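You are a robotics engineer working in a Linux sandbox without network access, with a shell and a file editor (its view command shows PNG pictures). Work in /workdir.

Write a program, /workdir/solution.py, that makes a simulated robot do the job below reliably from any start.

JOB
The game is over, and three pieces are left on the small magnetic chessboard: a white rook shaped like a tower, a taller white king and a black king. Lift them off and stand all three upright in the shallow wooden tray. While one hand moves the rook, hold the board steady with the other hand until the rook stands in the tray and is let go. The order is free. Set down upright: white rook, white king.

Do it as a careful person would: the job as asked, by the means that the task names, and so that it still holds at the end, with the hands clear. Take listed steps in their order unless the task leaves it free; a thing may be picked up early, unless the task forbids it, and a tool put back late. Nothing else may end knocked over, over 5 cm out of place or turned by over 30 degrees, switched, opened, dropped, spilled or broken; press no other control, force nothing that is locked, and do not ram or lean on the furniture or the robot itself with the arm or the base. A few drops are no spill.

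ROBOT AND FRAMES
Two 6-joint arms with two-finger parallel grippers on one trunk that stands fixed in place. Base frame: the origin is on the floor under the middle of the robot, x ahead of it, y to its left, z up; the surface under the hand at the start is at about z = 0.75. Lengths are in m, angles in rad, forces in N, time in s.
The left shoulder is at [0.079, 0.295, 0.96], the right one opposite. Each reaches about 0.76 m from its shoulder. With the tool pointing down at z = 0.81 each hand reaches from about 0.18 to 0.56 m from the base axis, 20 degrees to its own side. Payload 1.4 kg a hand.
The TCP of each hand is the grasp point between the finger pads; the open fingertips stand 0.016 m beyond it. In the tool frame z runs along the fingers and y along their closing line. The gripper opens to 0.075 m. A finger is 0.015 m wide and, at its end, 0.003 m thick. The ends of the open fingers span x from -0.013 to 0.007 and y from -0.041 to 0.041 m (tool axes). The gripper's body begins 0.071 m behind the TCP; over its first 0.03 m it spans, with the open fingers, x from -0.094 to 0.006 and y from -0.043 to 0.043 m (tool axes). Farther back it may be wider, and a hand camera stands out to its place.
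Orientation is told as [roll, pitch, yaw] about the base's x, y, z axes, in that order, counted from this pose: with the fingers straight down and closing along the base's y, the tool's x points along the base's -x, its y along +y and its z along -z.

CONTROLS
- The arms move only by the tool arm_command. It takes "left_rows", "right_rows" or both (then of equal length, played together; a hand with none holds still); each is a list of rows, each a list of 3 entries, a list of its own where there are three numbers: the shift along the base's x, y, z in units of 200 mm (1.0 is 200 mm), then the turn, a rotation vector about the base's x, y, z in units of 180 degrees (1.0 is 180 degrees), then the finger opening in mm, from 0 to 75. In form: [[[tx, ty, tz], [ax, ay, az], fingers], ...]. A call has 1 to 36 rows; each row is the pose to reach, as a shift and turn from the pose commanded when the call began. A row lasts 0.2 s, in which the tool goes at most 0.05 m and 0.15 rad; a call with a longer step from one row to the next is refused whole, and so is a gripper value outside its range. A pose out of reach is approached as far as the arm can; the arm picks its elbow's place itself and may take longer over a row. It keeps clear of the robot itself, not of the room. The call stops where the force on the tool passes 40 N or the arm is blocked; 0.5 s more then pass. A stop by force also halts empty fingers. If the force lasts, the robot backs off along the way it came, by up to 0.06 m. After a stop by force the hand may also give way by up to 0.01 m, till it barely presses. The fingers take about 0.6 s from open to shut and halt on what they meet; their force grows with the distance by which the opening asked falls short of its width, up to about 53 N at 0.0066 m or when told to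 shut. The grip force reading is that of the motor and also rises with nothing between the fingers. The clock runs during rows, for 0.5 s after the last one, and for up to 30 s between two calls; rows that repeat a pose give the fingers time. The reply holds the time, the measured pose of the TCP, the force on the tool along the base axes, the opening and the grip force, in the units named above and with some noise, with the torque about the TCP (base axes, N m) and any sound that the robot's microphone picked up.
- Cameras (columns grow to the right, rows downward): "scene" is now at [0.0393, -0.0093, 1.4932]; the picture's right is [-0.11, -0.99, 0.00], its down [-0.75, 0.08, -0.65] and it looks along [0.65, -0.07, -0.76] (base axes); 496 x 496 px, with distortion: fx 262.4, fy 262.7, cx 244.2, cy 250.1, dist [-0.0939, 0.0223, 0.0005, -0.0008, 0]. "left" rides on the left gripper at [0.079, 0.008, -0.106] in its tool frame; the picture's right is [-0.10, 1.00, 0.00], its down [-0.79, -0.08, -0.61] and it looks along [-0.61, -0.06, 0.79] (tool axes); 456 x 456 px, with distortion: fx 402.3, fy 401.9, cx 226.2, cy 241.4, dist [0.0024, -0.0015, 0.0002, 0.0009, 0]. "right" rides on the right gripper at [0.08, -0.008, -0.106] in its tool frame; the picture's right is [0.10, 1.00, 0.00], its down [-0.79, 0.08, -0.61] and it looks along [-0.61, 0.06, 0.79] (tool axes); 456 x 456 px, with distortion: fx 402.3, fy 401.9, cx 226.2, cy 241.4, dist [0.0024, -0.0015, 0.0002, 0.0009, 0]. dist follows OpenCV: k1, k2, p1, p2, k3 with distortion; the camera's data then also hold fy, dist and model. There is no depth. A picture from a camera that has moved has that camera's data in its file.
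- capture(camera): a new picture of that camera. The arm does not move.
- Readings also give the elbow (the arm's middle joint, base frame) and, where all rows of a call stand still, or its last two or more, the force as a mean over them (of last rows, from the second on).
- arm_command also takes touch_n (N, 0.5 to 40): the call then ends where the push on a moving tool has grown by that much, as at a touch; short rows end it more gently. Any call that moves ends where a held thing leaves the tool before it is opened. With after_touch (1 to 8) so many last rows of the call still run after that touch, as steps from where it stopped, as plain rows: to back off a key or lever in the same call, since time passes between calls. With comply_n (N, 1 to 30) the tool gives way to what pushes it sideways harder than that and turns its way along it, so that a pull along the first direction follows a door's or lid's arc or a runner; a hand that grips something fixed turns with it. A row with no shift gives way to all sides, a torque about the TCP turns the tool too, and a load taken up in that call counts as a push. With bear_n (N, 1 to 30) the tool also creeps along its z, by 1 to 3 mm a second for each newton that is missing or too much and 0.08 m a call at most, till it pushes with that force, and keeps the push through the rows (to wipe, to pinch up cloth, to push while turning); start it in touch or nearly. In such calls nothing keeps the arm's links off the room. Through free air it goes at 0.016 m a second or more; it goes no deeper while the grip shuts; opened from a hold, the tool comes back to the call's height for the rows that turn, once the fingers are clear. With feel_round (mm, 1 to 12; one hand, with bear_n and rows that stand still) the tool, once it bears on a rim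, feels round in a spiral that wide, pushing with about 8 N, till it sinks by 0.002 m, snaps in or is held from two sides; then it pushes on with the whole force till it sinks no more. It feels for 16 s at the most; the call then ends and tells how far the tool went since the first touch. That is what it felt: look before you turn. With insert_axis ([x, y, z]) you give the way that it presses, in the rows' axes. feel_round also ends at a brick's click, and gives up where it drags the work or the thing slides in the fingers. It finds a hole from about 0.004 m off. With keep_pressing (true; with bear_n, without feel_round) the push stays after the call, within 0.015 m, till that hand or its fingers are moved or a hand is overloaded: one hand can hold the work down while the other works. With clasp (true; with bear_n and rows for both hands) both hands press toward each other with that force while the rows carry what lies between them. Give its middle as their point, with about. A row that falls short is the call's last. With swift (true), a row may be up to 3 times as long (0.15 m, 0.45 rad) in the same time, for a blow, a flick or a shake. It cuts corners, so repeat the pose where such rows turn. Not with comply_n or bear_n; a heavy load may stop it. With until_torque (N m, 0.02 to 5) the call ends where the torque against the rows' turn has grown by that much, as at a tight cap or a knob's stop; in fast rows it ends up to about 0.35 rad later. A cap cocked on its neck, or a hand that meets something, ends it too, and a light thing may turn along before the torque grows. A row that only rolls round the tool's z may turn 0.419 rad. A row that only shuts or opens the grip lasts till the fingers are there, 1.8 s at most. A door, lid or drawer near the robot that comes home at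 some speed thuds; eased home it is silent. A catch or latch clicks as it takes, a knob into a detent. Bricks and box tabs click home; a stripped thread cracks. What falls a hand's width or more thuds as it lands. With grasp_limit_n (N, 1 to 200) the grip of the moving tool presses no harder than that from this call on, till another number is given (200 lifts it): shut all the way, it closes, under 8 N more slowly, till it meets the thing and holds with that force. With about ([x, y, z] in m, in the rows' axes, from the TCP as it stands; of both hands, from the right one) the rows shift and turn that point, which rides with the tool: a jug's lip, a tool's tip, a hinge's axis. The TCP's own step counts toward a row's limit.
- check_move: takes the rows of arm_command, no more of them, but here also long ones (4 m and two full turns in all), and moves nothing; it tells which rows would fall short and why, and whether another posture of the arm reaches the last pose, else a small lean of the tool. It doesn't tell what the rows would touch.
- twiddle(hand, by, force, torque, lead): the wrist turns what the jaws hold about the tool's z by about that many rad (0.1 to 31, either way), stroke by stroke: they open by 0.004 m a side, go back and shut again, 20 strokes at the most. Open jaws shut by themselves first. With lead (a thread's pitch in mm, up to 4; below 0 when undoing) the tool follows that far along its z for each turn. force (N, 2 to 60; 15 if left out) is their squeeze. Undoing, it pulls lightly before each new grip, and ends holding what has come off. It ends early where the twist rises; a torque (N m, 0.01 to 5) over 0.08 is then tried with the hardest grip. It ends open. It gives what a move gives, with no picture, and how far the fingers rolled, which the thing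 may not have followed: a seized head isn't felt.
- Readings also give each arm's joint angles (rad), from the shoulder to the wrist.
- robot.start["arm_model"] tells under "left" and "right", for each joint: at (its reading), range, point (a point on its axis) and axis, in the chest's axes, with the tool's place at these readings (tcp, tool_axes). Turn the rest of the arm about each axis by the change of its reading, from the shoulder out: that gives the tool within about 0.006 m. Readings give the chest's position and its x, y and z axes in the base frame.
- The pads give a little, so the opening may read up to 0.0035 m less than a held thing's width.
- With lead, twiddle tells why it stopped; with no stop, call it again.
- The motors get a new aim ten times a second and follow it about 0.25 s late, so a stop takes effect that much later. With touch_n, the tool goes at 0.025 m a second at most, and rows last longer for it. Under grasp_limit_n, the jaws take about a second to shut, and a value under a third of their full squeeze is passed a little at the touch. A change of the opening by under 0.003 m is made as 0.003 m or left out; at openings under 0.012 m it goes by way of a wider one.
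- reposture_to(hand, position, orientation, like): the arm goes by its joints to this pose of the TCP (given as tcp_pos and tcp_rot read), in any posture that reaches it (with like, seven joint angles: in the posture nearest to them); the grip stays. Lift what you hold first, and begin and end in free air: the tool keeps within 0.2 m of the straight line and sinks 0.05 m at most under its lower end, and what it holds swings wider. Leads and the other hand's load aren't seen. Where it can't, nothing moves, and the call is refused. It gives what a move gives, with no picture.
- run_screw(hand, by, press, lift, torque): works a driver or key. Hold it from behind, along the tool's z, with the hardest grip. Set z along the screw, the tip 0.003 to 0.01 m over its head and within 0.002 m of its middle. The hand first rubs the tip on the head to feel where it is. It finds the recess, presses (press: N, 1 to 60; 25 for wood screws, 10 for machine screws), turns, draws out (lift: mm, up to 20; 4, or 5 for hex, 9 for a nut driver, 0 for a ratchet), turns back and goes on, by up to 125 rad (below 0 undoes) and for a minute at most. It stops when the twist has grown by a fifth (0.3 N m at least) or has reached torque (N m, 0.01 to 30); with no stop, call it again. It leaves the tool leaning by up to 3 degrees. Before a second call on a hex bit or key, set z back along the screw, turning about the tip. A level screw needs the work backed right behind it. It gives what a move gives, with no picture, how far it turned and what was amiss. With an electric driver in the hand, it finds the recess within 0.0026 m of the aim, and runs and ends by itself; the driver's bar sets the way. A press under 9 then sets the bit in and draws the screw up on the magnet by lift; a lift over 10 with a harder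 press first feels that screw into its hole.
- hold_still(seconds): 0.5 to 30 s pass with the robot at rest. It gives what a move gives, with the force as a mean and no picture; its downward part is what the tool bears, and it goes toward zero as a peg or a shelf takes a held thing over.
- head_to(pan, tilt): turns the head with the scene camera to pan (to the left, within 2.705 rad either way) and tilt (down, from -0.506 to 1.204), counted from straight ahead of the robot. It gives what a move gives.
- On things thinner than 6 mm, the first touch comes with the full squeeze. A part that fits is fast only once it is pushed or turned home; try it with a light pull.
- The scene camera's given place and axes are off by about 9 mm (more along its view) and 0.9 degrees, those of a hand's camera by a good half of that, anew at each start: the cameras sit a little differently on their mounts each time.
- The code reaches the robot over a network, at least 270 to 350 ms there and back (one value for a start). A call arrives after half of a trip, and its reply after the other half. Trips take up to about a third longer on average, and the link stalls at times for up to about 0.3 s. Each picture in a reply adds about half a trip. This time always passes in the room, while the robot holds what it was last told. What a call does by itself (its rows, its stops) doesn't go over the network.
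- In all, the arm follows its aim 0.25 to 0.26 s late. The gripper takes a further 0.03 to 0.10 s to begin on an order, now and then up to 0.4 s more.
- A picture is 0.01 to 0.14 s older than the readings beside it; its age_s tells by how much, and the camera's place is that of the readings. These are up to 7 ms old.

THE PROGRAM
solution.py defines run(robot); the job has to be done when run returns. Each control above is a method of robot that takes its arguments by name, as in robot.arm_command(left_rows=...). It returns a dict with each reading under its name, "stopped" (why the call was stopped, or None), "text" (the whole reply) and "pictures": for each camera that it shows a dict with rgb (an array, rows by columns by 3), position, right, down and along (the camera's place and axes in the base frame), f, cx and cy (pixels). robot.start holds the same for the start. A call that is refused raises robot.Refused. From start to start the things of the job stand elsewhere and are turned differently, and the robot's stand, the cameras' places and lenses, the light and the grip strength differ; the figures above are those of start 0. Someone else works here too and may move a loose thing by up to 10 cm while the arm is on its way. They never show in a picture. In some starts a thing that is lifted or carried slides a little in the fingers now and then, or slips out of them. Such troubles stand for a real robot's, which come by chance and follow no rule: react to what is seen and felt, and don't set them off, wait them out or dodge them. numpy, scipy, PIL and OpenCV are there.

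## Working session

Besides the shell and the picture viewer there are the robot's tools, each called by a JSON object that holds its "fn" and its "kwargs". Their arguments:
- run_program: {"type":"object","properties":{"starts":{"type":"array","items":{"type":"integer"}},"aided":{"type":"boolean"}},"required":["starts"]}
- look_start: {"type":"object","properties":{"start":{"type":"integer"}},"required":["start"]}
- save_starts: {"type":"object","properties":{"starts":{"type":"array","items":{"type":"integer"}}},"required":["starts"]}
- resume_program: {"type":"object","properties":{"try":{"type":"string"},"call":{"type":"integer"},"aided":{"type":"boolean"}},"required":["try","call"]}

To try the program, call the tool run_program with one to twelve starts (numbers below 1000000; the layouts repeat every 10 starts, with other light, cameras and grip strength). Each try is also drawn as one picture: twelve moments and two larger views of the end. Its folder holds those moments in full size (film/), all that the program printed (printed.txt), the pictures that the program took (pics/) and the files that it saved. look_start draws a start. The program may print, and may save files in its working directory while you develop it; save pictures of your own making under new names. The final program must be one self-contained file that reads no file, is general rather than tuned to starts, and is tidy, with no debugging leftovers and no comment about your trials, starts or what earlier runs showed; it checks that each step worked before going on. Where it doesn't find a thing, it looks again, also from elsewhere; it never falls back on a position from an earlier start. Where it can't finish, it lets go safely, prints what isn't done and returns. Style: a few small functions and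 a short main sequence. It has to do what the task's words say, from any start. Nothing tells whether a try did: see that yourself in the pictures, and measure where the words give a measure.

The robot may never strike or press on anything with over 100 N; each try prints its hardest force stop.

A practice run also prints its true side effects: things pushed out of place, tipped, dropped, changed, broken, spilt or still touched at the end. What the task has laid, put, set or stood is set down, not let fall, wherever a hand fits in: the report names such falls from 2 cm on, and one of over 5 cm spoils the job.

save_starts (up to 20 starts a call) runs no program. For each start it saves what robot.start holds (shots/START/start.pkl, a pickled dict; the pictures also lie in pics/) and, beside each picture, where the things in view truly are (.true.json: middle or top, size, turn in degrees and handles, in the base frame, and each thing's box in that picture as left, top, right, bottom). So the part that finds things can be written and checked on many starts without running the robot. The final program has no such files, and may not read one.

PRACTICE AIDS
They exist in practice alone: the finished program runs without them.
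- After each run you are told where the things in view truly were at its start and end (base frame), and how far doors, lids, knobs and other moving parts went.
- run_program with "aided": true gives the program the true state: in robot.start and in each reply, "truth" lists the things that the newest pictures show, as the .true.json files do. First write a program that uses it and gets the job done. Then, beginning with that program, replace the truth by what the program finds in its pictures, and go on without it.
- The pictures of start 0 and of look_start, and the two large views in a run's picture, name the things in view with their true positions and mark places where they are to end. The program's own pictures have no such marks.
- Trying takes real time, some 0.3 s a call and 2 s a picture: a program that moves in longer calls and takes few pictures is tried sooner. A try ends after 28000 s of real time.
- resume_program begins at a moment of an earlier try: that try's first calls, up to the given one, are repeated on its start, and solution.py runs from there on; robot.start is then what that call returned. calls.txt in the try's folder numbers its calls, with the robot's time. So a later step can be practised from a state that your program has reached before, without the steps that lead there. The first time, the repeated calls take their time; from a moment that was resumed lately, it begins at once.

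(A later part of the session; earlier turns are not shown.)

```bash
cd /workdir && cut -c1-220 runs/014_start1/log.txt
```

```text
  t=2.9 left move [ 29.8 112.8 -46.1] miss [-0.8  0.7  0.6] F [4.7, 0.2, 2.1] op 0.0752
  t=6.4 right move [  -6.4 -186.2   29.7] miss [ 1.9  1.2 -0.2] F [-3.1, 0.2, -0.8] op 0.0752
   TRUTH white rook [646.  96. 770. -98.   0.]
   TRUTH folding chessboard [666. 150. 755. -90.   0.]
   TRUTH black king [692.  96. 773. -90.   0.]
   TRUTH white king [692. 127. 773. -90.   0.]
   TRUTH wooden piece tray [ 478.  -63.  757. -158.    0.]
scene 0.011 0.9 (array([692., 134.]), np.float64(0.0))
scene 0.004 0.9 (array([470., -78.]), np.float64(22.0))
  t=15.2 left move [ 332.7 -159.5 -136.3] miss [-2.  -0.9 -1.3] F [4.5, -1.4, 1.0] op 0.0752
tips 0.994 [ 0.1  0.6 -0.1 -0.6]
[fit 72/111][recount] 1 1[fit 97/112]   sight left board dz -4.9 [1.3 1.6] moved [ 7.7 12.7] 0.4 crept 0.6
  t=21.1 left move [-332.5  159.1  139.6] miss [ 2.8  0.3 -0.1] F [-3.7, -0.1, -0.5] op 0.0752
  t=27.5 right move [253.8 353.6 -76.8] miss [-0.9 -0.3  2.4] F [-6.1, -4.2, -1.8] op 0.0752
tips 0.995 [-0.   0.5  0.  -0.5]
[fit 0/112][fit 96/112]   sight right board dz -0.9 [-0.9 -0.9] moved [ 6.8 16.4] 1.0 crept 1.2
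  t=33.9 right move [-252.5 -352.8   79.7] miss [ 1.2 -0.9 -1.8] F [-3.3, -0.9, -1.0] op 0.0752
pieces {'white rook': (0.84, [-54.0, -53.2]), 'black king': (0.26, [-8.0, -54.0]), 'white king': (0.9, [-7.2, -22.8])} [2.0, 2.0]
   gap 27.8
  t=39.5 left move [ 320.6  -84.5 -143.2] miss [-0.7 -1.8 -1.5] F [-3.8, 0.0, -0.8] op 0.0
[fit 95/104]   sight left board dz 0.3 [ 0.1 -0.2] moved [ 0.4 -0.5] -0.5 crept 0.4
  t=42.9 left move [ 28.8 -11.1 -21.8] miss [1.4 0.4 1.8] F [-6.9, 1.7, -0.8] op 0.0
[fit 82/91]   sight left board dz -0.2 [0. 0.] moved [-0.3  0.3] 0.0 crept 0.8
  t=46.6 left move [  1.    0.7 -28. ] miss [ 0.1 -0.9 -0.6] F [-6.4, 0.6, 1.7] op 0.0
  press 4 moved [ 0.2  0.1 -1.2] [-5.82, 0.27, 3.72]
  press 8 moved [ 2.4 -0.8 -1.7] [-4.49, 0.6, 8.01]
   TRUTH white rook [648.  95. 770. -99.   0.]
   TRUTH folding chessboard [669. 149. 755. -91.   0.]
   TRUTH black king [695.  94. 773. -91.   0.]
   TRUTH white king [695. 125. 773. -91.   0.]
[fit 0/69][fit 64/72]   sight left board dz 2.7 [-0.3 -0.3] moved [2.8 0.3] -0.5 crept 0.4
   tip on board [-40.4  53.5   0.5] [-3.6  0.8  7.2]
PICK white rook right 55.0
  t=57.4 right move [ 308.1  373.7 -140. ] miss [-1.3 -1.  -0.6] F [-1.2, -1.6, 0.3] op 0.0208
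[fit 94/112]   sight right board dz 0.2 [0.3 0.4] moved [ 4.9 -1.4] -0.8 crept 0.9
  t=61.9 right move [ 27.5  15.3 -20.8] miss [2.3 2.  3.8] F [-8.2, -5.2, 0.1] op 0.0208
[fit 90/112]   sight right board dz -0.3 [-0.1  0. ] moved [ 0.5 -0.5] -0.1 crept 1.0
  t=64.6 right move [2.6 1.7 4.1] miss [-0.2 -0.5  1.4] F [-9.7, -7.2, -0.1] op 0.0208
[fit 89/112]   sight right board dz -0.2 [ 0. -0.] moved [0.1 0.2] 0.0 crept 1.0
   piece 0.22 [3.6 2.  0. ]
  t=68.0 right move [ -0.1  -0.4 -28.4] miss [-0.7  1.1 -0.2] F [3.3, 2.5, -0.2] op 0.0208
  right grip 0 0.006 17.7 [0.5 0.1 0.1]
  t=74.8 right move [ 0.  0. 30.] miss [0.9 0.2 0.2] F [4.5, 1.7, -0.3] op 0.006
   TRUTH white rook [648.  95. 800. -99.   1.]
   gap 226.9
PLACE white rook [28.  0.  0.]
  t=82.3 right move [-172.1 -159.9   -2.4] miss [ 1.8  0.1 -0. ] F [-1.1, 0.2, 1.5] op 0.006
   TRUTH white rook [ 474.  -66.  800. -103.    3.]
[tray [24 23  0 14]/71]   sight right tray dz 3.6 [-0.  0.] moved [ 5.4 -1.4] 0.3 crept 0.9
  t=85.8 right move [33.3 13.5 -3.6] miss [ 1.6 -0.4  2.2] F [1.4, 0.1, -2.7] op 0.006
   TRUTH white rook [ 506.  -51.  794. -103.    3.]
[tray [24 22  0 10]/64]   sight right tray dz -1.2 [0. 0.] moved [-1.2 -1.4] -0.2 crept 1.1
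  t=89.1 right move [  0.4  -1.9 -18.6] miss [ 1.1 -0.1  1.8] F [-1.0, 0.0, 0.0] op 0.006
  t=91.8 right move [  1.1  -0.1 -10.2] miss [ 0.3  0.1 -0.1] F [-1.0, -0.5, -0.8] op 0.006
   TRUTH white rook [ 506.  -54.  764. -103.    3.]
   TRUTH folding chessboard [671. 149. 755. -91.   0.]
  press 4 moved [-1.1 -0.2 -1. ] [-0.73, 0.24, 4.64]
  press 0 moved [0.9 0.3 1.1] [-1.69, -0.76, -0.32]
  right grip 18 0.018 0.2 [ 0.2 -0.2  0.1]
  t=102.7 right move [ 0.  0. 35.] miss [-2.3 -0.9 -2.3] F [-2.5, -1.4, 2.1] op 0.018
   TRUTH white rook [ 506.  -54.  763. -103.    0.]
[tray [20 21  0 12]/60]   sight right tray dz 0.4 [0. 0.] moved [-0.1  0.8] -0.0 crept 1.1
   stands white rook 0.86 [25.  -2.4  0. ]
[fit 64/72]   sight left board dz -0.4 [ 0. -0.] moved [ 1.1 -0.2] -0.1 crept 0.8
   tip on board [-40.4  53.3   0.1] [-1.3 -0.3  7.7]
  press 0 moved [ 1.3 -0.9  3.1] [-3.55, 0.23, 0.46]
  t=109.2 left move [ 0.  0. 30.] miss [0.7 0.2 2.3] F [9.3, -0.8, -1.2] op 0.0
  t=114.2 left move [-352.5   96.   162.9] miss [ 1.6  1.1 -1.1] F [-1.9, 0.1, -1.1] op 0.0
   gap 9.2
  t=121.2 right move [-199.  -242.3  157.1] miss [-1.1 -0.3 -0.4] F [-0.5, 0.5, -0.7] op 0.018
PICK black king left 47.0
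  t=126.7 left move [ 353.6 -194.7 -135.3] miss [-0.7 -0.7 -0.4] F [-0.4, -0.3, -0.7] op 0.0208
   TRUTH white king [697. 125. 773. -91.   0.]
[fit 0/73][fit 66/80]   sight left board dz -3.7 [0.4 0.4] moved [-0.  -1.8] 0.2 crept 0.6
  t=130.4 left move [ 27.9 -11.9 -16.7] miss [ 0.3  0.1 -1.6] F [-3.1, 0.9, -1.0] op 0.0208
[fit 48/64]   sight left board dz -0.2 [0. 0.] moved [-0.1 -0.3] 0.0 crept 0.5
   piece 0.43 [ 1.2 -0.6  0. ]
  t=134.1 left move [  0.2  -0.2 -31.4] miss [ 0.9 -0.2  0.2] F [6.1, -2.2, -1.7] op 0.0208
  left grip 0 0.0036 16.0 [0.2 0.  0.2]
  t=140.2 left move [ 0.  0. 30.] miss [1.1 0.3 4.7] F [1.7, 0.1, 0.4] op 0.0036
   TRUTH black king [695.  95. 798. -91.   0.]
   gap 4.9
   gap 5.4
   gap 7.1
PLACE black king [0. 0. 0.]
  t=147.4 left move [-243.3 -142.5    1.7] miss [ 1.4 -1.4  0.8] F [-2.6, 2.7, 0.6] op 0.0036
   TRUTH black king [453. -45. 799. -97.   1.]
[tray [22 22 13  0]/96]   sight left tray dz 1.3 [0. 0.] moved [ 0.8 -3.6] 1.6 crept 0.7
  t=150.9 left move [ 29.4 -17.5  -0.5] miss [ 0.7  1.2 -0.8] F [0.4, -2.3, -0.6] op 0.0036
   TRUTH black king [480. -65. 798. -96.   1.]
[tray [24  6 13 24]/81]   sight left tray dz -1.2 [0. 0.] moved [ 1.1 -1.5] 2.6 crept 0.4
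  t=154.2 left move [  1.6  -0.6 -21.6] miss [-1.5  0.9 -1.5] F [1.2, -1.4, -1.0] op 0.0036
  t=157.1 left move [ -1.5   0.9 -13.4] miss [ 0.6  0.5 -1.2] F [-2.0, 2.0, 0.9] op 0.0036
   TRUTH black king [483. -64. 766. -93.   1.]
  press 4 moved [-0.4 -0.2 -1.7] [0.54, -0.48, 4.46]
  press 0 moved [ 0.6 -0.4  1.3] [-0.06, 0.52, -0.39]
  left grip 18 0.0176 0.2 [-0.1 -0.1  0.1]
  t=168.0 left move [ 0.  0. 35.] miss [ 0.2 -0.2  3.3] F [-3.0, 2.9, 0.1] op 0.0176
[tray [23  7 10 19]/80]   sight left tray dz -0.2 [0. 0.] moved [-1.9 -1.6] 0.5 crept 0.9
   stands black king 0.99 [ 3.  -2.4  0. ]
   gap 212.7
PICK white king left 46.0
  t=173.9 left move [189.  200.5  24.7] miss [ 0.5 -0.4 -2.7] F [-3.9, 1.1, 0.8] op 0.0208
[fit 80/94]   sight left board dz 0.6 [-0.1 -0. ] moved [0.9 2.7] 0.1 crept 0.6
  t=177.5 left move [ 30.3  -5.8 -23.3] miss [-0.2  1.7 -3.5] F [-1.4, 0.7, -0.4] op 0.0208
[fit 73/88]   sight left board dz -0.5 [-0.  0.] moved [-0.1  0.1] 0.0 crept 0.8
   piece 1.04 [ 0.6 -0.6  0. ]
  t=181.2 left move [ -0.2   1.8 -33. ] miss [ 0.8 -0.3  2. ] F [-2.2, 0.3, 0.1] op 0.0208
  left grip 0 0.0032 24.1 [ 0.1 -0.   0.2]
  t=187.3 left move [ 0.  0. 30.] miss [1.  0.2 3.7] F [-1.0, 0.5, -0.7] op 0.0032
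   TRUTH white king [695. 126. 799. -89.   0.]
   gap 10.3
PLACE white king [-28.   0.   0.]
  t=195.2 left move [-262.4 -184.7    0.7] miss [-0.2 -0.6  1. ] F [-1.7, 0.9, -0.6] op 0.0036
   TRUTH white king [ 435.  -56.  798. -117.    0.]
[tray [22 22 13  3]/96]   sight left tray dz 0.4 [0. 0.] moved [-0.7  3.7] -4.6 crept 0.5
  t=198.4 left move [ 20.1 -15.5   0.6] miss [ 0.3  0.1 -1.1] F [2.7, -1.9, -0.1] op 0.0036
   TRUTH white king [ 454.  -73.  799. -122.    0.]
[tray [23 22 21 22]/95]   sight left tray dz -2.5 [0. 0.] moved [-4.   0.8] 0.8 crept 0.5
  t=201.7 left move [ -3.7   0.5 -20.6] miss [ 1.1 -2.6  2.5] F [-0.7, 1.6, -2.5] op 0.0036
  t=204.4 left move [ 1.1 -2.6 -9.5] miss [-2.   1.2 -3.1] F [1.4, -0.8, -0.2] op 0.0036
   TRUTH white king [ 453.  -73.  770. -121.    1.]
  press 4 moved [-3.7  3.7 -5.2] [-1.19, 1.03, 2.93]
  press 4 moved [ 0.6 -0.1 -0.4] [-1.48, 1.19, 4.17]
   TRUTH white king [ 450.  -70.  766. -121.    0.]
  press 0 moved [ 0.5 -0.4  1.3] [-0.02, 0.24, 0.31]
  left grip 18 0.0176 0.1 [0.1 0.1 0. ]
  t=217.5 left move [ 0.  0. 35.] miss [-1.8  0.3 -0.6] F [-0.1, 0.1, -0.6] op 0.0176
[tray [24 24 21 22]/96]   sight left tray dz -0.0 [0. 0.] moved [0.3 0.4] 0.2 crept 0.7
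   stands white king 0.87 [-28.    3.6   0. ]
  t=223.9 left move [-132.   370.9  156.5] miss [-0.4  0.1 -0.1] F [1.8, -0.6, 0.9] op 0.0176
  t=228.6 right move [ 139.8  223.2 -135.6] miss [-0.8  0.8  1.3] F [2.4, -0.8, -0.9] op 0.018
[tray [17 22  9  7]/87]   sight right tray dz 3.1 [-0.  0.] moved [0.4 3.8] 0.3 crept 0.8
   stands white rook 0.5 [26.2 -2.4  0. ]
[tray [17 22 11  7]/86]   sight right tray dz -0.1 [0. 0.] moved [-0.1 -0.1] -0.1 crept 0.8
   stands black king 0.96 [ 3. -3.  0.]
[tray [17 22 13  6]/87]   sight right tray dz 0.2 [-0.  0.] moved [0.2 0.2] 0.1 crept 0.8
   stands white king 0.41 [-29.2   4.2   0. ]
  t=235.0 right move [-143.9 -222.7  132.6] miss [ 1.7  0.2 -1.7] F [-2.3, -0.6, -0.6] op 0.018
```

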